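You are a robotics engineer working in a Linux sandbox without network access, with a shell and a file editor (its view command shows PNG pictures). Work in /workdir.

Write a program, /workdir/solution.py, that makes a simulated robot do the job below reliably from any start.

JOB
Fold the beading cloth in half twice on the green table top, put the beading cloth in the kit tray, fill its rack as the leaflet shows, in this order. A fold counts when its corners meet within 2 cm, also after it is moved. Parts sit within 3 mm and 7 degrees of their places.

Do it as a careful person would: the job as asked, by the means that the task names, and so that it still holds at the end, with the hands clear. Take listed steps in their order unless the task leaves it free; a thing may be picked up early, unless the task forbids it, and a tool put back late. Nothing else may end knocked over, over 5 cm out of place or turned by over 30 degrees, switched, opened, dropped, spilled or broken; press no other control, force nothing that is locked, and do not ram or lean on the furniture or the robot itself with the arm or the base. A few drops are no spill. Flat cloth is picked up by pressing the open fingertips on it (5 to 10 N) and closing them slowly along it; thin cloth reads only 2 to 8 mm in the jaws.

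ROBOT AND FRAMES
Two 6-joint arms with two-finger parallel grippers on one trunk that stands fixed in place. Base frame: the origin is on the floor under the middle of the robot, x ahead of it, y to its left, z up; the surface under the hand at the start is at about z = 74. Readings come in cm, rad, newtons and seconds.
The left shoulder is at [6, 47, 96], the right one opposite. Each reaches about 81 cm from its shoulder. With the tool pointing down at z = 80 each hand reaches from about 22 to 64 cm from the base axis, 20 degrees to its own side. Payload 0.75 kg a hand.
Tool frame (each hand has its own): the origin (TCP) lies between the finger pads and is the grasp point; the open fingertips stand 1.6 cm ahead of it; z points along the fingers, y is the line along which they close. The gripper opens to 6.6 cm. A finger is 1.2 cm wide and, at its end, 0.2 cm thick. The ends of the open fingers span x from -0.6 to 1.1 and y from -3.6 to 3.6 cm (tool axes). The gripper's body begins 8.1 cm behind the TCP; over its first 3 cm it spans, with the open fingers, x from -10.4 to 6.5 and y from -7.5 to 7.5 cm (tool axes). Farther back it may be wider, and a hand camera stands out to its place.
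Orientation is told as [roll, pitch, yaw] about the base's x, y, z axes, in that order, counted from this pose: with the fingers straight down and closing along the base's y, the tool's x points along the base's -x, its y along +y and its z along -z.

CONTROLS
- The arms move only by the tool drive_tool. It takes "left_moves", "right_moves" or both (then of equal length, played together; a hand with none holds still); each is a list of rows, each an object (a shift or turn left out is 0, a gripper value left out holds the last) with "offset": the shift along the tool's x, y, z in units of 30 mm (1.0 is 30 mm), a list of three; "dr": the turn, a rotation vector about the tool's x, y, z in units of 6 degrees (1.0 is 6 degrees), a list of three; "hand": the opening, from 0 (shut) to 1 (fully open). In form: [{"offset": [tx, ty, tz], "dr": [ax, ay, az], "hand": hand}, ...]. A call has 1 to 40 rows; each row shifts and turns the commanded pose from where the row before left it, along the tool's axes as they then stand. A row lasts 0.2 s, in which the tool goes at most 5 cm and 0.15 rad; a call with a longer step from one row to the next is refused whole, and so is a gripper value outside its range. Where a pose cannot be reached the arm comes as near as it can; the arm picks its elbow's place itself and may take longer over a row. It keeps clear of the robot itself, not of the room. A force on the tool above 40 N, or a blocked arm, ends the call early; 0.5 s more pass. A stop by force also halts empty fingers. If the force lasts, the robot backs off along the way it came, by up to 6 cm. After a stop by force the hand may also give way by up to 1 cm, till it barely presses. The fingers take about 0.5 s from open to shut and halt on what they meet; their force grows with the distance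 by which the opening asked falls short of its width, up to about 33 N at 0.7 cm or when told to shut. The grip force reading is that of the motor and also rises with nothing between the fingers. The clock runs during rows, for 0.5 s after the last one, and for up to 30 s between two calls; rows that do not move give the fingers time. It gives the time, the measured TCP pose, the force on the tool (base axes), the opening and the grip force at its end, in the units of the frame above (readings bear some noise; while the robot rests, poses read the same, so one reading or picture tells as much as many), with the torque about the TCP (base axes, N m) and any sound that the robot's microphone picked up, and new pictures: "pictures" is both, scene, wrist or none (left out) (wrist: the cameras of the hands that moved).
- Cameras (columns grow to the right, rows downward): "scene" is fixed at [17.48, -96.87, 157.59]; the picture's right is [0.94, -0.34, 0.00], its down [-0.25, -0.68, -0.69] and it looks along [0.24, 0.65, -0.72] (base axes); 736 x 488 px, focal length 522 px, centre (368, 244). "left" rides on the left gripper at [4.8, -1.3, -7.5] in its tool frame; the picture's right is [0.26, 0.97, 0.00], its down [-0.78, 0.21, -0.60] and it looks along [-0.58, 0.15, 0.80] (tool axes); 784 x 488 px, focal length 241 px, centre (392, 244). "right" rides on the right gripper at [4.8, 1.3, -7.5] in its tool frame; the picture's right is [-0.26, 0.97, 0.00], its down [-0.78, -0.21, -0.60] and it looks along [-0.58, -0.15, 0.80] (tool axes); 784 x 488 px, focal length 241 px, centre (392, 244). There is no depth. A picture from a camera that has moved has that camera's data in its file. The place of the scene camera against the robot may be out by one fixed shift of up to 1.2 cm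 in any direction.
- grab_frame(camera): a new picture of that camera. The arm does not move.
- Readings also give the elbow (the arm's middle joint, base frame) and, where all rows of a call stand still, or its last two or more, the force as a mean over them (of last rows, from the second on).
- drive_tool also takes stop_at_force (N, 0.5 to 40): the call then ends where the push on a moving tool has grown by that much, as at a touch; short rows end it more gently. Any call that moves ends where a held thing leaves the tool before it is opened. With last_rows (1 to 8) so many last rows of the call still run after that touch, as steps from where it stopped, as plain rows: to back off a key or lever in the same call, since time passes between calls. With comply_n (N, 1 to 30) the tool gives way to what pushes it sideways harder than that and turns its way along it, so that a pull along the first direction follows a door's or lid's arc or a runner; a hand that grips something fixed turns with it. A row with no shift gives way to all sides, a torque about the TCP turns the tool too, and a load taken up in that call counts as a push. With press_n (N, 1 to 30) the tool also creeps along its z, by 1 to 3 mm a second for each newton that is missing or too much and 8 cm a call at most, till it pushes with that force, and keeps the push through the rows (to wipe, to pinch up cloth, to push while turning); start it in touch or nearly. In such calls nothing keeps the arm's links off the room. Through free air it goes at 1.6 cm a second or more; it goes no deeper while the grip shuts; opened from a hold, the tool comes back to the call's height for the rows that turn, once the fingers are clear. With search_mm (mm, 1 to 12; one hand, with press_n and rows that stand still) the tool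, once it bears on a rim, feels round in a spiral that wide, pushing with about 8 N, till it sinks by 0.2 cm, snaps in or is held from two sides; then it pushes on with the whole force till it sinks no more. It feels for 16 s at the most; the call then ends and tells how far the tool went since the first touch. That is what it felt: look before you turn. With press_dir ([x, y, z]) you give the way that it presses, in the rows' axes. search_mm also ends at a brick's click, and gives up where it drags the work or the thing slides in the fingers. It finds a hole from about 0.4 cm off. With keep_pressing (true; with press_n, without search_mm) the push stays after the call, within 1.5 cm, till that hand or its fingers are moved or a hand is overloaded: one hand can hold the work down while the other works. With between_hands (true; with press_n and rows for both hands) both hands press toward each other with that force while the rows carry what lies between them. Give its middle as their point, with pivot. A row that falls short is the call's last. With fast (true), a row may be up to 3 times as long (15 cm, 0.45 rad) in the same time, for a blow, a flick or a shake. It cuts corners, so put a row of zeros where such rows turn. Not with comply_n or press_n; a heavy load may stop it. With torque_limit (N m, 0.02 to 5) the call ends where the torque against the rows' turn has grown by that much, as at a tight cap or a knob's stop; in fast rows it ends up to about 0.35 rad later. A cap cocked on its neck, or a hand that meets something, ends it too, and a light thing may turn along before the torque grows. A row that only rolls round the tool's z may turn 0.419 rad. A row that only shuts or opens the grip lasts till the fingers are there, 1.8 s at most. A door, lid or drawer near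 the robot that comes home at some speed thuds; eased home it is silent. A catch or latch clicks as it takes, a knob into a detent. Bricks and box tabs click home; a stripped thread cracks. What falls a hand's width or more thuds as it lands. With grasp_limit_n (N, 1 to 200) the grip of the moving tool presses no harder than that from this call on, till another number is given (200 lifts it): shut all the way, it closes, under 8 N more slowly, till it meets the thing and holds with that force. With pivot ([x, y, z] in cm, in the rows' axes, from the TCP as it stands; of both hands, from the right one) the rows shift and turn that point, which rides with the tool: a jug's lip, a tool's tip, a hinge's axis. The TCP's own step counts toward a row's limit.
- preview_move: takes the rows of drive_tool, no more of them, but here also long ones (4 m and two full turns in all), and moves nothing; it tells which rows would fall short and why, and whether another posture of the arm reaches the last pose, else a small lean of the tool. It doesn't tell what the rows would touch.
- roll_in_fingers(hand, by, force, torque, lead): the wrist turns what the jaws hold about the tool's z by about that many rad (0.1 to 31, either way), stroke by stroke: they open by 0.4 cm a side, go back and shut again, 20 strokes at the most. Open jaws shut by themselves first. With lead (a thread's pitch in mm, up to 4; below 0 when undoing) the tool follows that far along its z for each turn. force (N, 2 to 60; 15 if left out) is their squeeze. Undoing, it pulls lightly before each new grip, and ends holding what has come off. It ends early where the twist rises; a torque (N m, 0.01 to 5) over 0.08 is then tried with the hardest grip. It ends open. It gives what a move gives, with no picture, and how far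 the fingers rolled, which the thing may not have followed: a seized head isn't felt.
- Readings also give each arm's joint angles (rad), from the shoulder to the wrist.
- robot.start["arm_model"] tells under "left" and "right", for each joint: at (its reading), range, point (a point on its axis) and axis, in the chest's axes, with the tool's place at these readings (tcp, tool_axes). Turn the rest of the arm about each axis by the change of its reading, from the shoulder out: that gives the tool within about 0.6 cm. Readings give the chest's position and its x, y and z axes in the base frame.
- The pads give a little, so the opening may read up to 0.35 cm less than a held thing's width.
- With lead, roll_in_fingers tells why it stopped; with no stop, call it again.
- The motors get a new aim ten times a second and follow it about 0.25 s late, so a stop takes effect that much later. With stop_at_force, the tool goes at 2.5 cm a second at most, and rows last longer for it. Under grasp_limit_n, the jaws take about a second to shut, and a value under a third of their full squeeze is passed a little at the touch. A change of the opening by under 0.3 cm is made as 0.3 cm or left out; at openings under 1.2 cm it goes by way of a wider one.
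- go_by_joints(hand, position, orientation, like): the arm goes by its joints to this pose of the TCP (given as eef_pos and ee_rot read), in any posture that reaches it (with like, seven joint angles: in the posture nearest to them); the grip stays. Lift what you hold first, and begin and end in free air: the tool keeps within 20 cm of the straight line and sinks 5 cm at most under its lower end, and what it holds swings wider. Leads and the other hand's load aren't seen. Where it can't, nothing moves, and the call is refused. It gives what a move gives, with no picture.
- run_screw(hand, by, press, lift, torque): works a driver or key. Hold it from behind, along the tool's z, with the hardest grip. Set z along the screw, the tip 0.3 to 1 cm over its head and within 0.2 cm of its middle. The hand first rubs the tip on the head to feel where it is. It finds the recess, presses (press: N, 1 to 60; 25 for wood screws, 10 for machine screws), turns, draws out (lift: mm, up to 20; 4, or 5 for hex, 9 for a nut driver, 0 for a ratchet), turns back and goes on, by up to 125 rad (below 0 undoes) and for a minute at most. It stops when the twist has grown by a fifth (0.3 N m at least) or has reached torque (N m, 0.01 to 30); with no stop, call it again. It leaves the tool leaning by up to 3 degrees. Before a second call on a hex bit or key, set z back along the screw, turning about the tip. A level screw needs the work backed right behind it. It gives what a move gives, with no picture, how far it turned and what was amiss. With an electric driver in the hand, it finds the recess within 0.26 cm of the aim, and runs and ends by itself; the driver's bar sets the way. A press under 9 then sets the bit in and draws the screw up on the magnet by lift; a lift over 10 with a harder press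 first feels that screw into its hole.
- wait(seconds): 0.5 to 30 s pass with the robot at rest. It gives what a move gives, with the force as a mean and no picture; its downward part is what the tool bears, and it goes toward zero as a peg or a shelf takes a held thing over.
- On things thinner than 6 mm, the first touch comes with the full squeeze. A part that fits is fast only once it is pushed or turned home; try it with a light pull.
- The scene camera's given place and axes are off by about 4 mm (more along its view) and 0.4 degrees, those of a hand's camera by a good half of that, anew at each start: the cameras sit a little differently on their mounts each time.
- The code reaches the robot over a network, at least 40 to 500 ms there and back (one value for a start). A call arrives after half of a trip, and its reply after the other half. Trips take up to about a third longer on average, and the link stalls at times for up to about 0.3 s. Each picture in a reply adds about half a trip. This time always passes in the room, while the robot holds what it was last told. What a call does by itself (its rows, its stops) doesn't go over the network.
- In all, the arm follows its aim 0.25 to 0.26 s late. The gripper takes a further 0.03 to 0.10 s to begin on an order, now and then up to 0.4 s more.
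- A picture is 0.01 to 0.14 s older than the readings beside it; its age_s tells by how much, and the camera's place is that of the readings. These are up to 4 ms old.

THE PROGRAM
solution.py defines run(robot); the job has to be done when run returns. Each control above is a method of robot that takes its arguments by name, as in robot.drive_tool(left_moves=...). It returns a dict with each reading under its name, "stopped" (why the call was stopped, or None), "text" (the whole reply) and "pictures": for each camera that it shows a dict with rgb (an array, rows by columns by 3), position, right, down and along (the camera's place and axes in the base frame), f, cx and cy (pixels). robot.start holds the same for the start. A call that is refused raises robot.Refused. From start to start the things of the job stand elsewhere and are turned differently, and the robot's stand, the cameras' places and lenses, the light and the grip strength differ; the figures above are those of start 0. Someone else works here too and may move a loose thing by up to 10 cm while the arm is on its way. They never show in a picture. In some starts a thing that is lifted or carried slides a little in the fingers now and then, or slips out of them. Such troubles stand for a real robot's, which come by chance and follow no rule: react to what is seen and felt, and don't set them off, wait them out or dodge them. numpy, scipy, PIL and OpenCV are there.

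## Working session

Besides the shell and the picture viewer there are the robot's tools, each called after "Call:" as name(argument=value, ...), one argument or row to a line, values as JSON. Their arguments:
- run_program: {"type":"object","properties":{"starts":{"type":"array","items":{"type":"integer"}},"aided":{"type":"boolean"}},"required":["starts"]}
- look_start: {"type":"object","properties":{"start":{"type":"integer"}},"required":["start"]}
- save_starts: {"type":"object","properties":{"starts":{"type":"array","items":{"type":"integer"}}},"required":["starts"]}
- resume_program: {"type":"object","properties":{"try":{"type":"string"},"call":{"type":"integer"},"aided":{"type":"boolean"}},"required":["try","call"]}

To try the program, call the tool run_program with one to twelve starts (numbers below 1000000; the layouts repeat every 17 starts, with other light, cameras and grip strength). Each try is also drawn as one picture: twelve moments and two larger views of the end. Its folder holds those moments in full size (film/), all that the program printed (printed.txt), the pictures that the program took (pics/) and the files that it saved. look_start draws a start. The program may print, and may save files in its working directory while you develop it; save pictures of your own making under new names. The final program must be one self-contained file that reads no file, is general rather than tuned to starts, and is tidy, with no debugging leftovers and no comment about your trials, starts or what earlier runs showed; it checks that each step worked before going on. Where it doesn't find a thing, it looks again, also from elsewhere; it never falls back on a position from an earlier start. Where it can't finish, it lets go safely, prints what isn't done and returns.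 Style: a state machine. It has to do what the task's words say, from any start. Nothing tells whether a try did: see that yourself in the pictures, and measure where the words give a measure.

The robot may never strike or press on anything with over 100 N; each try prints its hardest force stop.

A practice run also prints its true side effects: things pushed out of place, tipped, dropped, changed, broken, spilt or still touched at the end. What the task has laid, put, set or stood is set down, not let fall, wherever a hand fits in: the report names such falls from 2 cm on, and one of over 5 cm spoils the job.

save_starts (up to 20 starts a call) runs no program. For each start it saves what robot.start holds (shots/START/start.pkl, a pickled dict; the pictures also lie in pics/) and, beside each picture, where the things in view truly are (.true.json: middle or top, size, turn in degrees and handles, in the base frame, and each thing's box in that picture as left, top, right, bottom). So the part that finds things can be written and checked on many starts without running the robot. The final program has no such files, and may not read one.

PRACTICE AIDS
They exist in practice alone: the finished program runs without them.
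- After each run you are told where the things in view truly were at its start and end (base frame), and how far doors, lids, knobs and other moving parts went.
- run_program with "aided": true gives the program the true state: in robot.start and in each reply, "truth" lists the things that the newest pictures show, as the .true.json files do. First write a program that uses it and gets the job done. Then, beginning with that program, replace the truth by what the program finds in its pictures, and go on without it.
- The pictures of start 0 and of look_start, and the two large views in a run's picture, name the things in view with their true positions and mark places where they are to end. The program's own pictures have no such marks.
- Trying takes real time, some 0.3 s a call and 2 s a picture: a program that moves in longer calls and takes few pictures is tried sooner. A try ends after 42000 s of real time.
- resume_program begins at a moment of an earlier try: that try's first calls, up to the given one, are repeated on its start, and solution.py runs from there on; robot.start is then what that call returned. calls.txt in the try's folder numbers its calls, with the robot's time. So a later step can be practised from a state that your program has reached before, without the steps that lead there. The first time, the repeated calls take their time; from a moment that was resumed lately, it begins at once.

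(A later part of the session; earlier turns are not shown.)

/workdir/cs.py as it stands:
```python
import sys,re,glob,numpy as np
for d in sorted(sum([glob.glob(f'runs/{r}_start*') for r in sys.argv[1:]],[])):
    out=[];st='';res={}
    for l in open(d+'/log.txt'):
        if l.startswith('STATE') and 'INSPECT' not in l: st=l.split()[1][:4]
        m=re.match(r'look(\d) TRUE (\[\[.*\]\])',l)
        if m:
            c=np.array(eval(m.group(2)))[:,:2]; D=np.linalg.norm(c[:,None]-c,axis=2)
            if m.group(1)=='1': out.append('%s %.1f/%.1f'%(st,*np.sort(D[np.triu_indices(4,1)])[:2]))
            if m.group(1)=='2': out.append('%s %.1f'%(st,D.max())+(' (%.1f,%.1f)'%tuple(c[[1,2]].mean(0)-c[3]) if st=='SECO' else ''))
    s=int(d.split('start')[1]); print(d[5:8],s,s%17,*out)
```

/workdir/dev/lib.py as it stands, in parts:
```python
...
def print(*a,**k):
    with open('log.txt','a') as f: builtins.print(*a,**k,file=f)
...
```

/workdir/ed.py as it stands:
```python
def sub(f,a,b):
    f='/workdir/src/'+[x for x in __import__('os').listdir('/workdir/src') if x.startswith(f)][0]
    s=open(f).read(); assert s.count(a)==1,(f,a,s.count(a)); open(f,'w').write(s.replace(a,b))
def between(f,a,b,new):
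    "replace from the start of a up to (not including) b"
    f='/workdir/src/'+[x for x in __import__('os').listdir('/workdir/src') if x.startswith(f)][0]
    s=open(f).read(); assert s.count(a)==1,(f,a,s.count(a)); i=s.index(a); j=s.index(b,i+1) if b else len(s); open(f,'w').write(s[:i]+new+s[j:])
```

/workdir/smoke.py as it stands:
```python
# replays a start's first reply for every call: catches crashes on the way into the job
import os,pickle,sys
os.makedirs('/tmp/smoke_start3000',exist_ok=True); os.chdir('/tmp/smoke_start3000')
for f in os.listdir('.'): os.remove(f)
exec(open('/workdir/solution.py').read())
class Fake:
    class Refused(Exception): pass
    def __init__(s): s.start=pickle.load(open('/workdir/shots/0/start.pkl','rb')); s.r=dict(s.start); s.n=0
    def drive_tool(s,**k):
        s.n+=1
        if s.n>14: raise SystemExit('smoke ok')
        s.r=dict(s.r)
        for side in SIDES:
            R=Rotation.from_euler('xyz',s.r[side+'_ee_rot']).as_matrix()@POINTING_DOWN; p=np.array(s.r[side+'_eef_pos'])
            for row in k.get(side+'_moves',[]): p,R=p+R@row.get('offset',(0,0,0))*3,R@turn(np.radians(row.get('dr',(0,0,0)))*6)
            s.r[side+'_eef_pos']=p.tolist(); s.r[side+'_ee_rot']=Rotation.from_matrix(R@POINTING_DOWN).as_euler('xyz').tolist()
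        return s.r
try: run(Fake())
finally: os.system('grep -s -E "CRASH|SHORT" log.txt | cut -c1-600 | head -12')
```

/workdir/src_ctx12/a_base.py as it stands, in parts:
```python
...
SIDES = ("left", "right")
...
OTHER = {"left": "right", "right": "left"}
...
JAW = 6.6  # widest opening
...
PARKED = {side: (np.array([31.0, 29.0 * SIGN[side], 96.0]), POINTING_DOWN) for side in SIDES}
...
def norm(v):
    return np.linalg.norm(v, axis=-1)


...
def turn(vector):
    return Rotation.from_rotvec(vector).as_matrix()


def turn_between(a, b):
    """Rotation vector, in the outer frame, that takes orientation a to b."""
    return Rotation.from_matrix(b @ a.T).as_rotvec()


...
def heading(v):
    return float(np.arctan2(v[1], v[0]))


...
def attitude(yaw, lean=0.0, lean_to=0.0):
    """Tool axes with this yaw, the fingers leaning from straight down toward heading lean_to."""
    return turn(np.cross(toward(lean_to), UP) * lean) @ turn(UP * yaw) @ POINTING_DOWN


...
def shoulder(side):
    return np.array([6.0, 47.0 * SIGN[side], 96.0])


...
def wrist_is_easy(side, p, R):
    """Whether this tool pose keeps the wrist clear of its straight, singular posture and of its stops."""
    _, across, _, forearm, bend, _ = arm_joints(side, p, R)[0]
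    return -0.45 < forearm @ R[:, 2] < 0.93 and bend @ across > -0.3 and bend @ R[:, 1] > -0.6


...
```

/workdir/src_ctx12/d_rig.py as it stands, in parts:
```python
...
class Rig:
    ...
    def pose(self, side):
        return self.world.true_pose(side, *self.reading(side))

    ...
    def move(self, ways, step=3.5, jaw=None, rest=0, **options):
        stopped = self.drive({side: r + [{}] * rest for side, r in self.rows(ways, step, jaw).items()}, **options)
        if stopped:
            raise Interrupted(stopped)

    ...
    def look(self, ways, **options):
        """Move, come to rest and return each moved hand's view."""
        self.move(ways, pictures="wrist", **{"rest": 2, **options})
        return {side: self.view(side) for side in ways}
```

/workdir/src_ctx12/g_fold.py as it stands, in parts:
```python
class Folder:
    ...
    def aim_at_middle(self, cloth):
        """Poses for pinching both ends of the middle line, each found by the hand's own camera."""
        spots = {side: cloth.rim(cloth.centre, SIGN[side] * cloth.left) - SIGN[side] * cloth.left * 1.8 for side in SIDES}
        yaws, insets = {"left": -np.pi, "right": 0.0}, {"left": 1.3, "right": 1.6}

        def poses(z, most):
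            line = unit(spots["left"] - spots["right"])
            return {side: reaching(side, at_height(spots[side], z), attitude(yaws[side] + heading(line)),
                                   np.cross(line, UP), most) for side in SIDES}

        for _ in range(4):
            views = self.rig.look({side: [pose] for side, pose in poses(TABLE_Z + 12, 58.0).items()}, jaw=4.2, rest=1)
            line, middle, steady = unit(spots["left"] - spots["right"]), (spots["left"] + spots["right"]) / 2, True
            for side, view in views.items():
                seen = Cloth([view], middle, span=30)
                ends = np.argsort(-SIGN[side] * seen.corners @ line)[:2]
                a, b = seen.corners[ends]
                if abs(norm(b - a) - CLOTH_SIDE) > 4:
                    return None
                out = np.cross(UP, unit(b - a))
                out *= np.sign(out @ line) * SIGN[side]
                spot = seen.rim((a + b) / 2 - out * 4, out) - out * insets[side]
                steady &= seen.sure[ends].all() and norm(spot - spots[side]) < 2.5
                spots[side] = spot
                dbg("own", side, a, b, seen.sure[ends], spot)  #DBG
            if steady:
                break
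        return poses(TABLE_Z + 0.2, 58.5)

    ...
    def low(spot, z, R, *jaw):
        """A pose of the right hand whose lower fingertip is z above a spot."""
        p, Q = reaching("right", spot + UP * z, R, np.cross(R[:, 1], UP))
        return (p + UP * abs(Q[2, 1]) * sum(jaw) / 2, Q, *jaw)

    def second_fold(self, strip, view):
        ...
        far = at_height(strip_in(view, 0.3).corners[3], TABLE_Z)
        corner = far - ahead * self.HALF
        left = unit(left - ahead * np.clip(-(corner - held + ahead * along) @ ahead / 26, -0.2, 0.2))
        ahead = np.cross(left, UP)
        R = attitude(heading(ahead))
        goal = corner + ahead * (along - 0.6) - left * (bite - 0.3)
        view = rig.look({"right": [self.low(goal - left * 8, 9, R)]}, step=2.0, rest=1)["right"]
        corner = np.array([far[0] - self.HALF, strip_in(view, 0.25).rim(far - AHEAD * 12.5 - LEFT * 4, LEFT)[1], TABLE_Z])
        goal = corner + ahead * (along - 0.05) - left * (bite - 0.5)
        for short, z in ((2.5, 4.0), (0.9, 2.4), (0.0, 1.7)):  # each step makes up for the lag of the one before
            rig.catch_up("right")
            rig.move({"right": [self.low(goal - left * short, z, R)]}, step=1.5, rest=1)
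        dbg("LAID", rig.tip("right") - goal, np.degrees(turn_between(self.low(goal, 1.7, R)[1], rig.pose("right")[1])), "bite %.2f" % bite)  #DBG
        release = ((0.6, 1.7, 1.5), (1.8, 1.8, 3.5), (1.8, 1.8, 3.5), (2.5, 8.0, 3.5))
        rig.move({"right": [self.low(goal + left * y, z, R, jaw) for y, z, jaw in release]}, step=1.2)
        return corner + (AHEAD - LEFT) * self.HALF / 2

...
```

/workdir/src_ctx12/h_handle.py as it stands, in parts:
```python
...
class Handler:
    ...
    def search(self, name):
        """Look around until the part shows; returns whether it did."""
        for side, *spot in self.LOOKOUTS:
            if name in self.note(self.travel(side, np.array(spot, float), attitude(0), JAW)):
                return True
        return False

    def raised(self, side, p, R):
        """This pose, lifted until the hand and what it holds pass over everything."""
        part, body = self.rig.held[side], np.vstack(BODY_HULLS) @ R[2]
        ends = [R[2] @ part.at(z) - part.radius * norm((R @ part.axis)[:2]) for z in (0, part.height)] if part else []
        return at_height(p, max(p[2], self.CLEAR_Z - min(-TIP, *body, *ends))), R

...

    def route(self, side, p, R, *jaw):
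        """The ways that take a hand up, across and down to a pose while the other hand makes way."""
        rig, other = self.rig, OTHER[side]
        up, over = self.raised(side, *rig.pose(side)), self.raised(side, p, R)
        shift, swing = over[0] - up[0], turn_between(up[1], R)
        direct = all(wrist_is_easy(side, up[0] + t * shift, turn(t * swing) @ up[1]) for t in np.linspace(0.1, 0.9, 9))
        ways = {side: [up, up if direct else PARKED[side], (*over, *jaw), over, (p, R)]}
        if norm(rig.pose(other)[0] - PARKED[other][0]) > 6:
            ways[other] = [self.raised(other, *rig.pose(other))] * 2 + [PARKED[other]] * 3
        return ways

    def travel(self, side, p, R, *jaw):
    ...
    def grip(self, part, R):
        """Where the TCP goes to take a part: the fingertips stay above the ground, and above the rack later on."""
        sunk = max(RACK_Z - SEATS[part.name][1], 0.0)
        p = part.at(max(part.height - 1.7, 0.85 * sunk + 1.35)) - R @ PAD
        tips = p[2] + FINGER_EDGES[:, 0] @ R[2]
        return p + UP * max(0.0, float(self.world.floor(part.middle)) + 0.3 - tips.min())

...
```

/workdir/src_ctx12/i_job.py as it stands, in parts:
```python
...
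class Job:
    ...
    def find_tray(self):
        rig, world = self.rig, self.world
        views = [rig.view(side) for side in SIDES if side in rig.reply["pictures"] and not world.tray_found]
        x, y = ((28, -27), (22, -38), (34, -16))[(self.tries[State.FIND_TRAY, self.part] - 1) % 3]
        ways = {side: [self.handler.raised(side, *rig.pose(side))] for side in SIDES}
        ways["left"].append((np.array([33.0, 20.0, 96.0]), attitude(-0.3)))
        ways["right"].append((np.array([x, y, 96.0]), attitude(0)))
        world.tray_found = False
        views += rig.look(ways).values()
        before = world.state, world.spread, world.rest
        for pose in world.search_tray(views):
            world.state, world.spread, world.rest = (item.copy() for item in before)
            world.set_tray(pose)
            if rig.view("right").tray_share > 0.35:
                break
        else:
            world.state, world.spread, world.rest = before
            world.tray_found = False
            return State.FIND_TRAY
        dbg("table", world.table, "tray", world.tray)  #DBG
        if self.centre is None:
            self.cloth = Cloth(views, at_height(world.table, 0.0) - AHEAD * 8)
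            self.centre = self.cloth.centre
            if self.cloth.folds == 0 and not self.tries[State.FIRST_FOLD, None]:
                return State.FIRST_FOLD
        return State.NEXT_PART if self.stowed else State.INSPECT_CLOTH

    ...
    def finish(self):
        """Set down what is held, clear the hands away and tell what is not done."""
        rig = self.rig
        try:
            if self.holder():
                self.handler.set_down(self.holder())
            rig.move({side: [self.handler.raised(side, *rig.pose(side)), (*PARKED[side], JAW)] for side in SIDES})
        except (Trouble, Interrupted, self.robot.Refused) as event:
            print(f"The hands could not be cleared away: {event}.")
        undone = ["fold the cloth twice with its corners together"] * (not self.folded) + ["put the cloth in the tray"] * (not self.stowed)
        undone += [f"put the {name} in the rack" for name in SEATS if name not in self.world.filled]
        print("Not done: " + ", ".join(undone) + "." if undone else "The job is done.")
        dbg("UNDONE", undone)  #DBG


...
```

```bash
cd /workdir; grep -h "PRESSED wax" runs/04[237]_start*/log.txt | awk '{print $NF}' | sort -n | tr '\n' ' '; echo; grep -h "PRESSED purple" runs/04[237]_start*/log.txt | awk '{print $NF}' | sort -n | tr '\n' ' '; echo; grep -h "^AT wax" runs/047_start*/log.txt | cut -c1-80 | head -30;  grep -h "LAID" runs/04[0237]_start*/log.txt | head -3; python3 cs.py 040 041 042 043 | sort -k3 -n | cut -c1-90
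```

```text
-0.12 -0.10 -0.09 -0.09 -0.05 0.00 0.01 0.01 0.03 0.04 0.05 0.07 0.10 0.11 0.12 0.12 0.14 0.20 0.23 0.24 0.24 0.25 0.30 0.32 0.33 0.35 0.44 0.44 0.45 0.45 0.46 0.50 0.70 1.78 
0.10 0.18 0.19 0.21 0.22 0.25 0.27 0.30 0.35 0.36 0.37 0.38 0.40 0.41 0.43 0.45 0.46 0.48 0.48 0.54 0.56 0.57 0.58 0.58 0.59 0.59 0.61 0.64 0.66 0.67 0.70 0.71 0.73 0.91 
AT wax left [ 0.09 -0.01 -0.02] 0.80 lean 0
AT wax right [0.5  0.07 0.81] 0.80 lean 0
AT wax right [0.07 0.1  0.29] 0.75 lean 0
AT wax left [-0.09 -0.05 -0.14] 0.79 lean 0
AT wax right [0.18 0.1  0.23] 0.68 lean 0
AT wax left [0.13 0.28 0.24] 0.71 lean 0
AT wax right [0.04 0.2  0.59] 0.55 lean 0
AT wax left [-0.01 -0.04  0.01] 0.80 lean 0
AT wax right [0.29 0.03 0.1 ] 0.59 lean 0
AT wax left [ 0.17  0.11 -0.13] 0.73 lean 0
AT wax right [ 0.31 -0.04  0.45] 0.57 lean 0
AT wax left [ 0.07  0.17 -0.01] 0.68 lean 0
AT wax right [0.23 0.04 0.7 ] 0.77 lean 0
AT wax left [0.26 0.05 0.1 ] 0.82 lean 0
AT wax right [0.31 0.2  0.66] 0.54 lean 0
AT wax left [-0.05 -0.03 -0.17] 0.86 lean 0
AT wax right [ 0.36 -0.06  0.5 ] 0.48 lean 0
AT wax left [-0.04  0.15 -0.  ] 0.82 lean 0
AT wax right [0.21 0.05 0.51] 0.45 lean 0
AT wax left [0.3  0.01 0.47] 0.88 lean 0
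AT wax right [ 0.29 -0.08  0.67] 0.52 lean 0
AT wax left [ 0.08 -0.05 -0.1 ] 0.66 lean 0
AT wax right [0.32 0.04 0.74] 0.57 lean 0
AT wax left [-0.11 -0.13 -0.08] 0.88 lean 0
AT wax right [ 0.17 -0.06  0.24] 0.68 lean 0
LAID [-0.17 -0.02  1.53] [-0.23  0.6  -0.13] bite 4.05
LAID [-0.   -0.04  1.76] [-0.07 -0.18  0.14] bite 4.05
LAID [-0.02 -0.22  1.68] [ 0.1  -0.22  0.21] bite 4.17
042 6001 0 FIRS 0.8/0.9 SECO 1.0 (-0.3,0.1) MAKE 1.0 STOW 1.3
043 3026 0 FIRS 0.9/0.9 SECO 0.9 (-0.0,0.4) MAKE 0.9 STOW 1.1
041 103 1 FIRS 0.7/0.9
042 6002 1 FIRS 0.8/0.9 SECO 0.9 (0.0,0.4) MAKE 0.9 STOW 1.2
043 3027 1 FIRS 0.7/0.8 SECO 1.6 (0.2,1.4) MAKE 1.6 STOW 0.7
040 5000 2 FIRS 1.1/1.1 SECO 1.4 (0.4,0.9) MAKE 1.4 STOW 1.3 STOW 1.3
042 6003 2 FIRS 0.9/0.9 SECO 1.0 (0.1,0.6) MAKE 0.9 STOW 1.3
043 3028 2 FIRS 0.9/1.0 SECO 1.2 (0.1,0.9) MAKE 1.2 STOW 0.8
040 5001 3 FIRS 0.9/0.9 SECO 0.9 (-0.1,0.4) MAKE 0.9 STOW 0.9
042 6004 3 FIRS 0.8/0.9 SECO 1.5 (-0.2,1.3) MAKE 1.5 STOW 0.8
043 3029 3 FIRS 0.8/0.9 SECO 1.3 (0.2,1.1) MAKE 1.4 STOW 0.7
040 5002 4 FIRS 0.7/0.9 SECO 1.0 (0.1,0.8) MAKE 0.9 STOW 1.0
042 6005 4 FIRS 0.8/0.9 SECO 0.9 (-0.3,0.4) MAKE 0.8 MAKE 0.9 STOW 1.3
040 5003 5 FIRS 0.8/0.9 SECO 0.9 (-0.2,0.6) MAKE 0.8 STOW 0.8
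042 6006 5 FIRS 0.8/0.9 SECO 0.9 (-0.2,0.2) MAKE 0.9 MAKE 0.9 STOW 1.2
043 3031 5 FIRS 0.9/0.9 SECO 0.9 (0.1,0.4) MAKE 0.9 STOW 1.0
040 5004 6 FIRS 0.9/0.9 SECO 1.5 (0.1,1.3) MAKE 1.5 STOW 0.8
043 6007 6 FIRS 0.8/0.9 SECO 1.6 (-0.1,1.4) MAKE 1.6 STOW 0.9
040 5005 7 FIRS 0.9/0.9 SECO 1.0 (0.1,0.2) MAKE 1.0 STOW 1.3
042 6008 7 FIRS 0.9/1.0 SECO 0.9 (0.0,0.4) MAKE 1.0 STOW 1.2
040 5006 8 FIRS 0.9/1.0 SECO 0.9 (-0.1,0.5) MAKE 0.9 STOW 0.9
043 6009 8 FIRS 0.8/0.9 SECO 0.9 (-0.3,0.5) MAKE 0.9 STOW 0.7
040 5007 9 FIRS 0.9/1.0 SECO 0.9 (0.1,0.4) MAKE 0.9 STOW 1.2
043 6010 9 FIRS 0.9/1.0 SECO 0.9 (-0.1,0.2) MAKE 0.9 MAKE 0.9 STOW 1.2
040 5008 10 FIRS 0.9/1.1 SECO 1.3 (-0.2,1.0) MAKE 1.3 STOW 0.8
043 6011 10
040 4006 11 FIRS 1.0/1.1 SECO 1.7 (-0.2,1.4) MAKE 1.7 STOW 1.0
040 5009 11 FIRS 0.5/0.7 SECO 1.2 (0.0,1.0) MAKE 1.2 STOW 0.5
041 4006 11
041 5009 11 FIRS 0.9/1.0
041 5026 11
041 5043 11 FIRS 1.0/1.1
041 5060 11 FIRS 0.7/0.9
042 6012 11 FIRS 0.8/1.0 SECO 1.7 (-0.3,1.4) MAKE 1.7 STOW 0.8
042 6029 11 FIRS 0.9/1.1 SECO 1.0 (-0.0,0.6) MAKE 1.0 STOW 1.3
040 5010 12 FIRS 0.9/0.9 SECO 1.0 (-0.2,0.6) STOW 1.2
043 6013 12 FIRS 0.9/0.9 SECO 1.3 (-0.4,0.9) STOW 1.3
042 3022 13 FIRS 0.9/0.9 SECO 1.5 (-0.3,1.1) MAKE 1.5 STOW 0.8
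043 6014 13 FIRS 0.9/1.0 SECO 1.1 (-0.6,0.6) MAKE 1.1 STOW 0.8
042 3023 14 FIRS 0.9/0.9 SECO 0.9 (-0.2,0.7) MAKE 0.9 STOW 0.7
042 3024 15 FIRS 0.7/0.9 SECO 0.9 (0.2,0.2) MAKE 0.9 STOW 1.3
043 3025 16 FIRS 0.8/1.0 SECO 1.0 (-0.1,0.7) MAKE 0.9 STOW 0.8
```

```bash
cd /workdir; cat > t67.py <<'EOF'
import sys,re,glob,numpy as np
np.set_printoptions(precision=2,suppress=True,linewidth=170)
def arr(s): return np.array([float(x) for x in re.findall(r'-?\d+\.?\d*',s)])
rows=[]
for d in sorted(sum([glob.glob(f'runs/{r}_start*') for r in sys.argv[1:]],[])):
    L=open(d+'/log.txt').read().split('\n'); s=int(d.split('start')[1])
    k=[i for i,l in enumerate(L) if l.startswith('LAID')]
    if not k: continue
    k=k[0]
    c1=[l for l in L[:k] if l.startswith('look1 TRUE')][-1]; c2=[l for l in L[k:] if l.startswith('look2 TRUE')]
    if not c2: continue
    c1,c2=(np.array(eval(re.search(r'\[\[.*\]\]',c).group(0)))[:,:2] for c in (c1,c2[0]))
    a=arr(L[k]); m=re.search(r' r \[(.*?)\] (\S+)',L[k-1]); p=arr(m.group(1)); roll=float(m.group(2))
    e=c2[[1,2]].mean(0)-c2[3]
    # opening after nip
    i0=max(i for i in range(k) if L[i].startswith('STATE SECOND'))
    ops=[re.search(r' o(\S+) ',l).group(1) for l in L[i0:k] if l.startswith('  [') and ' l [' not in l]
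    rows.append((s%17,s,e[1],a[1],a[-1],roll,p[0],p[1],p[2],c1[3][1],c2[3][1]-c1[3][1],c2[[1,2]].mean(0)[1]-p[1],float(ops[-1])))
print('L  start  ey  laid_y bite roll  px py pz  c1y  dc  over  op')
for r in sorted(rows,key=lambda r:r[2]): print('%2d %4d'%r[:2],np.array(r[2:]))
pickle=__import__('pickle'); pickle.dump(rows,open('/tmp/rows.pkl','wb'))
EOF
python3 t67.py 040 042 043 047
```

```text
L  start  ey  laid_y bite roll  px py pz  c1y  dc  over  op
 0 6001 [ 0.05 -0.11  4.08  0.04 37.56  0.39 77.3  11.8  -8.5   2.96  0.29]
 9 6010 [ 0.15  0.11  4.24  0.01 37.96  0.85 77.32 11.3  -7.3   3.3   0.28]
 9 7030 [ 0.15 -0.04  4.13 -0.3  37.73  0.67 77.32 12.3  -8.5   3.28  0.3 ]
 5 6006 [ 0.2  -0.08  4.23  0.09 37.64  0.49 77.39 12.1  -8.4   3.41  0.26]
 7 5005 [ 0.25  0.05  4.1  -0.1  37.79  0.76 77.39 11.5  -7.8   3.19  0.29]
15 3024 [ 0.25 -0.04  3.99 -0.22 38.    0.66 77.28 11.7  -8.1   3.19  0.31]
 0 7038 [ 0.3   0.11  4.07  0.26 37.71  0.88 77.43 11.6  -8.2   2.82  0.29]
 0 3026 [ 0.35 -0.08  4.21  0.09 37.17  0.61 77.4  11.4  -8.    3.14  0.32]
 5 3031 [ 0.35 -0.03  4.2  -0.06 38.17  0.62 77.42 12.4  -8.6   3.53  0.26]
 1 6002 [ 0.4  -0.    4.17  0.01 38.01  0.42 77.29 12.4  -8.7   3.68  0.26]
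 9 5007 [ 0.4   0.08  4.18 -0.24 37.7   0.89 77.39 12.1  -8.2   3.41  0.32]
 3 5001 [ 0.4  -0.22  4.17  0.09 37.6   0.42 77.33 11.2  -7.7   3.48  0.29]
 4 6005 [ 0.45  0.01  4.19  2.03 37.94  0.99 77.42 12.6  -8.2   3.86  0.27]
 7 6008 [ 0.45 -0.08  4.16  0.18 37.97  0.69 77.27 11.4  -8.    3.16  0.29]
 8 5006 [ 0.5   0.    4.25 -0.13 37.92  0.63 77.3  11.2  -7.7   3.37  0.29]
 8 6009 [ 0.55 -0.02  4.3  -0.03 37.83  0.79 77.28 11.7  -7.9   3.56  0.28]
16 7054 [  0.55   0.13   4.19  -0.15  37.74   0.61  77.39  15.4  -11.9    3.44   0.26]
 5 5003 [ 0.6  -0.08  4.12  0.13 37.54  0.67 77.35 11.8  -8.1   3.63  0.27]
 2 6003 [  0.6    0.02   4.11   0.14  38.     0.41  77.39  15.8  -12.3    3.69   0.27]
11 6029 [ 0.6   0.24  4.17 10.7  42.97  0.76 77.62 11.8  -7.4   4.24  0.29]
 5 7009 [ 0.6  -0.03  4.04 -0.23 37.63  0.57 77.45 12.   -8.7   3.33  0.31]
12 5010 [ 0.6   0.05  4.1   0.13 37.56  0.82 77.28  9.4  -6.1   3.08  0.28]
13 6014 [  0.65   0.22   4.43  11.68  37.36   4.51  76.87  20.1  -12.3    3.94   0.27]
 9 2015 [ 0.65  0.11  4.15  0.23 37.88  0.66 77.48 12.   -8.4   3.59  0.34]
14 3023 [  0.7   -0.06   4.18   0.06  37.63   0.94  77.36  15.4  -11.9    3.26   0.26]
16 3025 [  0.7    0.09   4.15  -0.03  37.65   0.66  77.52  15.5  -12.2    3.34   0.31]
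10 7014 [  0.7   -0.38   4.01  21.04  42.4    3.99  76.91  20.9  -13.5    4.11   0.32]
 2 7006 [  0.75  -0.01   4.05  -0.17  37.92   0.56  77.32  15.5  -12.3    3.39   0.32]
 4 5002 [ 0.75 -0.    4.18  1.88 38.33  0.82 77.38 12.3  -8.1   4.13  0.27]
 0 7004 [ 0.9  -0.07  4.07 -0.01 37.63  0.66 77.45 11.4  -8.5   3.14  0.3 ]
 2 5000 [  0.9   -0.04   4.05  -0.08  37.46  -0.06  77.41  15.8  -12.8    3.96   0.25]
 2 3028 [  0.9   -0.07   4.2    0.33  37.99   0.56  77.32  15.5  -12.     3.84   0.26]
12 6013 [ 0.9  -0.02  4.17  1.69 37.91  0.77 77.45  9.3  -6.    3.43  0.26]
11 5009 [ 1.    0.04  4.21 10.18 43.16  0.29 77.43 11.6  -7.8   4.51  0.32]
10 5008 [  1.05  -0.23   4.11  22.92  43.14   4.27  77.05  20.6  -12.8    4.58   0.31]
13 3022 [  1.1    0.3    4.18  12.21  37.41   4.62  76.73  20.5  -13.1    3.88   0.28]
 3 3029 [ 1.1  -0.03  4.05 -0.14 37.78  0.72 77.36 11.3  -7.8   3.88  0.28]
10 7031 [  1.2   -0.2    4.3   21.29  42.74   4.45  77.23  21.2  -12.8    5.15   0.26]
10 7048 [  1.3   -0.09   4.17  21.45  42.59   4.46  77.1   21.1  -13.     4.94   0.24]
 6 5004 [  1.3   -0.1    4.29  11.99  42.79   0.65  77.31  15.3  -11.5    4.45   0.27]
 3 6004 [ 1.3   0.    4.01  2.12 37.78  0.9  77.44 11.   -8.2   3.2   0.27]
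 1 3027 [ 1.35  0.02  4.05  2.21 37.79  0.97 77.46 11.8  -8.2   3.98  0.27]
 6 6007 [  1.4   -0.02   4.22  11.81  42.53   0.84  77.47  15.4  -11.5    4.46   0.26]
11 4006 [ 1.45 -0.02  4.05  9.75 41.97  0.72 77.15 11.2  -7.3   4.63  0.26]
11 6012 [ 1.45  0.3   4.07 11.9  41.9   1.14 76.89 12.1  -8.2   4.21  0.26]
11 7015 [ 1.55 -0.02  4.19 12.34 43.24  0.99 77.6  11.7  -7.4   4.86  0.32]
10 6011 [  1.65  -0.     4.05  21.71  42.65   4.66  77.3   20.8  -12.9    4.89   0.28]
```

```bash
cd /workdir; cat > /tmp/p.py <<'EOF'
from ed import *
sub('g','''steady &= seen.sure[ends].all() and norm(spot - spots[side]) < 2.5''','''steady &= norm(spot - spots[side]) < (2.5 if seen.sure[ends].all() else 0.5)''')
sub('g','''        goal = corner + ahead * (along - 0.05) - left * (bite - 0.5)
''','''        overshoot = min(2.8 * abs(self.low(goal, 1.7, R)[1][2, 1]), 0.5)  # leaning fingers push the hem on as they open
        goal = corner + ahead * (along - 0.05) - left * (bite - 0.5 + overshoot)
''')
sub('h','''    def route(self, side, p, R, *jaw):
        """The ways that take a hand up, across and down to a pose while the other hand makes way."""
        rig, other = self.rig, OTHER[side]
        up, over = self.raised(side, *rig.pose(side)), self.raised(side, p, R)
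        shift, swing = over[0] - up[0], turn_between(up[1], R)
        direct = all(wrist_is_easy(side, up[0] + t * shift, turn(t * swing) @ up[1]) for t in np.linspace(0.1, 0.9, 9))
        ways = {side: [up, up if direct else PARKED[side], (*over, *jaw), over, (p, R)]}
        if norm(rig.pose(other)[0] - PARKED[other][0]) > 6:
            ways[other] = [self.raised(other, *rig.pose(other))] * 2 + [PARKED[other]] * 3
        return ways
''','''    def way_to(self, side, p, R, *jaw):
        """Three poses: up, then where the wrist untwists if it has to, then across to this one."""
        up = self.raised(side, *self.rig.pose(side))
        shift, swing = p - up[0], turn_between(up[1], R)
        direct = all(wrist_is_easy(side, up[0] + t * shift, turn(t * swing) @ up[1]) for t in np.linspace(0.1, 0.9, 9))
        untwisted = PARKED[side][0], attitude(heading(up[0] + shift / 2 - shoulder(side)))
        return [up, up if direct else untwisted, (p, R, *jaw)]

    def route(self, side, p, R, *jaw):
        """The ways that take a hand up, across and down to a pose while the other hand makes way."""
        other, over = OTHER[side], self.raised(side, p, R)
        ways = {side: self.way_to(side, *over, *jaw) + [over, (p, R)]}
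        if norm(self.rig.pose(other)[0] - PARKED[other][0]) > 6:
            ways[other] = self.way_to(other, *PARKED[other]) + [PARKED[other]] * 2
        return ways
''')
sub('h','0.85 * sunk + 1.35','0.9 * sunk + 1.35')
sub('i','''        ways = {side: [self.handler.raised(side, *rig.pose(side))] for side in SIDES}
        ways["left"].append((np.array([33.0, 20.0, 96.0]), attitude(-0.3)))
        ways["right"].append((np.array([x, y, 96.0]), attitude(0)))
        world.tray_found = False
        views += rig.look(ways).values()
''','''        world.tray_found = False
        views += rig.look({"left": self.handler.way_to("left", np.array([33.0, 20.0, 96.0]), attitude(-0.3)),
                           "right": self.handler.way_to("right", np.array([x, y, 96.0]), attitude(0))}).values()
''')
sub('i','''rig.move({side: [self.handler.raised(side, *rig.pose(side)), (*PARKED[side], JAW)] for side in SIDES})''','''rig.move({side: self.handler.way_to(side, *PARKED[side], JAW) for side in SIDES})''')
EOF
PYTHONPATH=. python3 /tmp/p.py; ./build.py && python3 lint.py; OMP_NUM_THREADS=1 python3 smoke.py | cut -c1-150; diff -r src src_ctx12 | grep -c '^[<>]'; cat build.py; cat e27.py
```

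```text
unused ['info', 'pairs', 'why']
long [1979]
Stopping: the step 'find tray' keeps failing.
Not done: fold the cloth twice with its corners together, put the cloth in the tray, put the red tube in the rack, put the green tube in the rack, put
34
#!/usr/bin/env python3
import glob,sys,re
src=''.join(open(f).read() for f in sorted(glob.glob('/workdir/src/*.py')))
if sys.argv[1:]==['final']:
    src=''.join(l for l in src.splitlines(True) if not l.rstrip().endswith('#DBG'))
    src=re.sub(r'\n{4,}','\n\n\n',src).rstrip()+'\n'
elif sys.argv[1:]:
    src+='\n'+open(sys.argv[1]).read()
import os; os.system("rm -rf /workdir/vars/*")
compile(src,'solution.py','exec'); open('/workdir/solution.py','w').write(src)
import os
START=int(os.getcwd().split('start')[-1])
if START>=3000 and START<4000:
    VICTIMS=[('red tube','purple bobbin'),('needle case','wax'),('green tube','black bobbin'),('blue tube','needle case')][START%4]
    DONE=set()
    def pick(self):
        name=self.part; h,rig=self.handler,self.rig
        side=h.pick(name)
        if side and name in VICTIMS and name not in DONE:
            DONE.add(name); p,R=rig.pose(side)
            rng=np.random.default_rng(START+len(DONE))
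            t=rng.random()
            spot=at_height(p,TABLE_Z)*(1-t)+t*np.array([35,0,TABLE_Z])
            poses=[]
            for yaw in np.radians(np.arange(0,360,15)):
                for f in (0,np.pi): poses.append((spot+UP*7.5,attitude(yaw,np.radians(58),yaw+f)))
            poses=h.suitable(side,poses,4,name); poses=[poses[i] for i in rng.permutation(len(poses))]
            pose=next((q for q in poses if h.can_reach(side,q,q)),None)
            dbg('KNOCK',name,pose is not None)
            if pose:
                h.travel(side,*pose); rig.held[side]=None; rig.jaws(side,JAW); rig.drive({side:[{}]*8})
        return State.NEXT_PART
    Job.pick=pick
```

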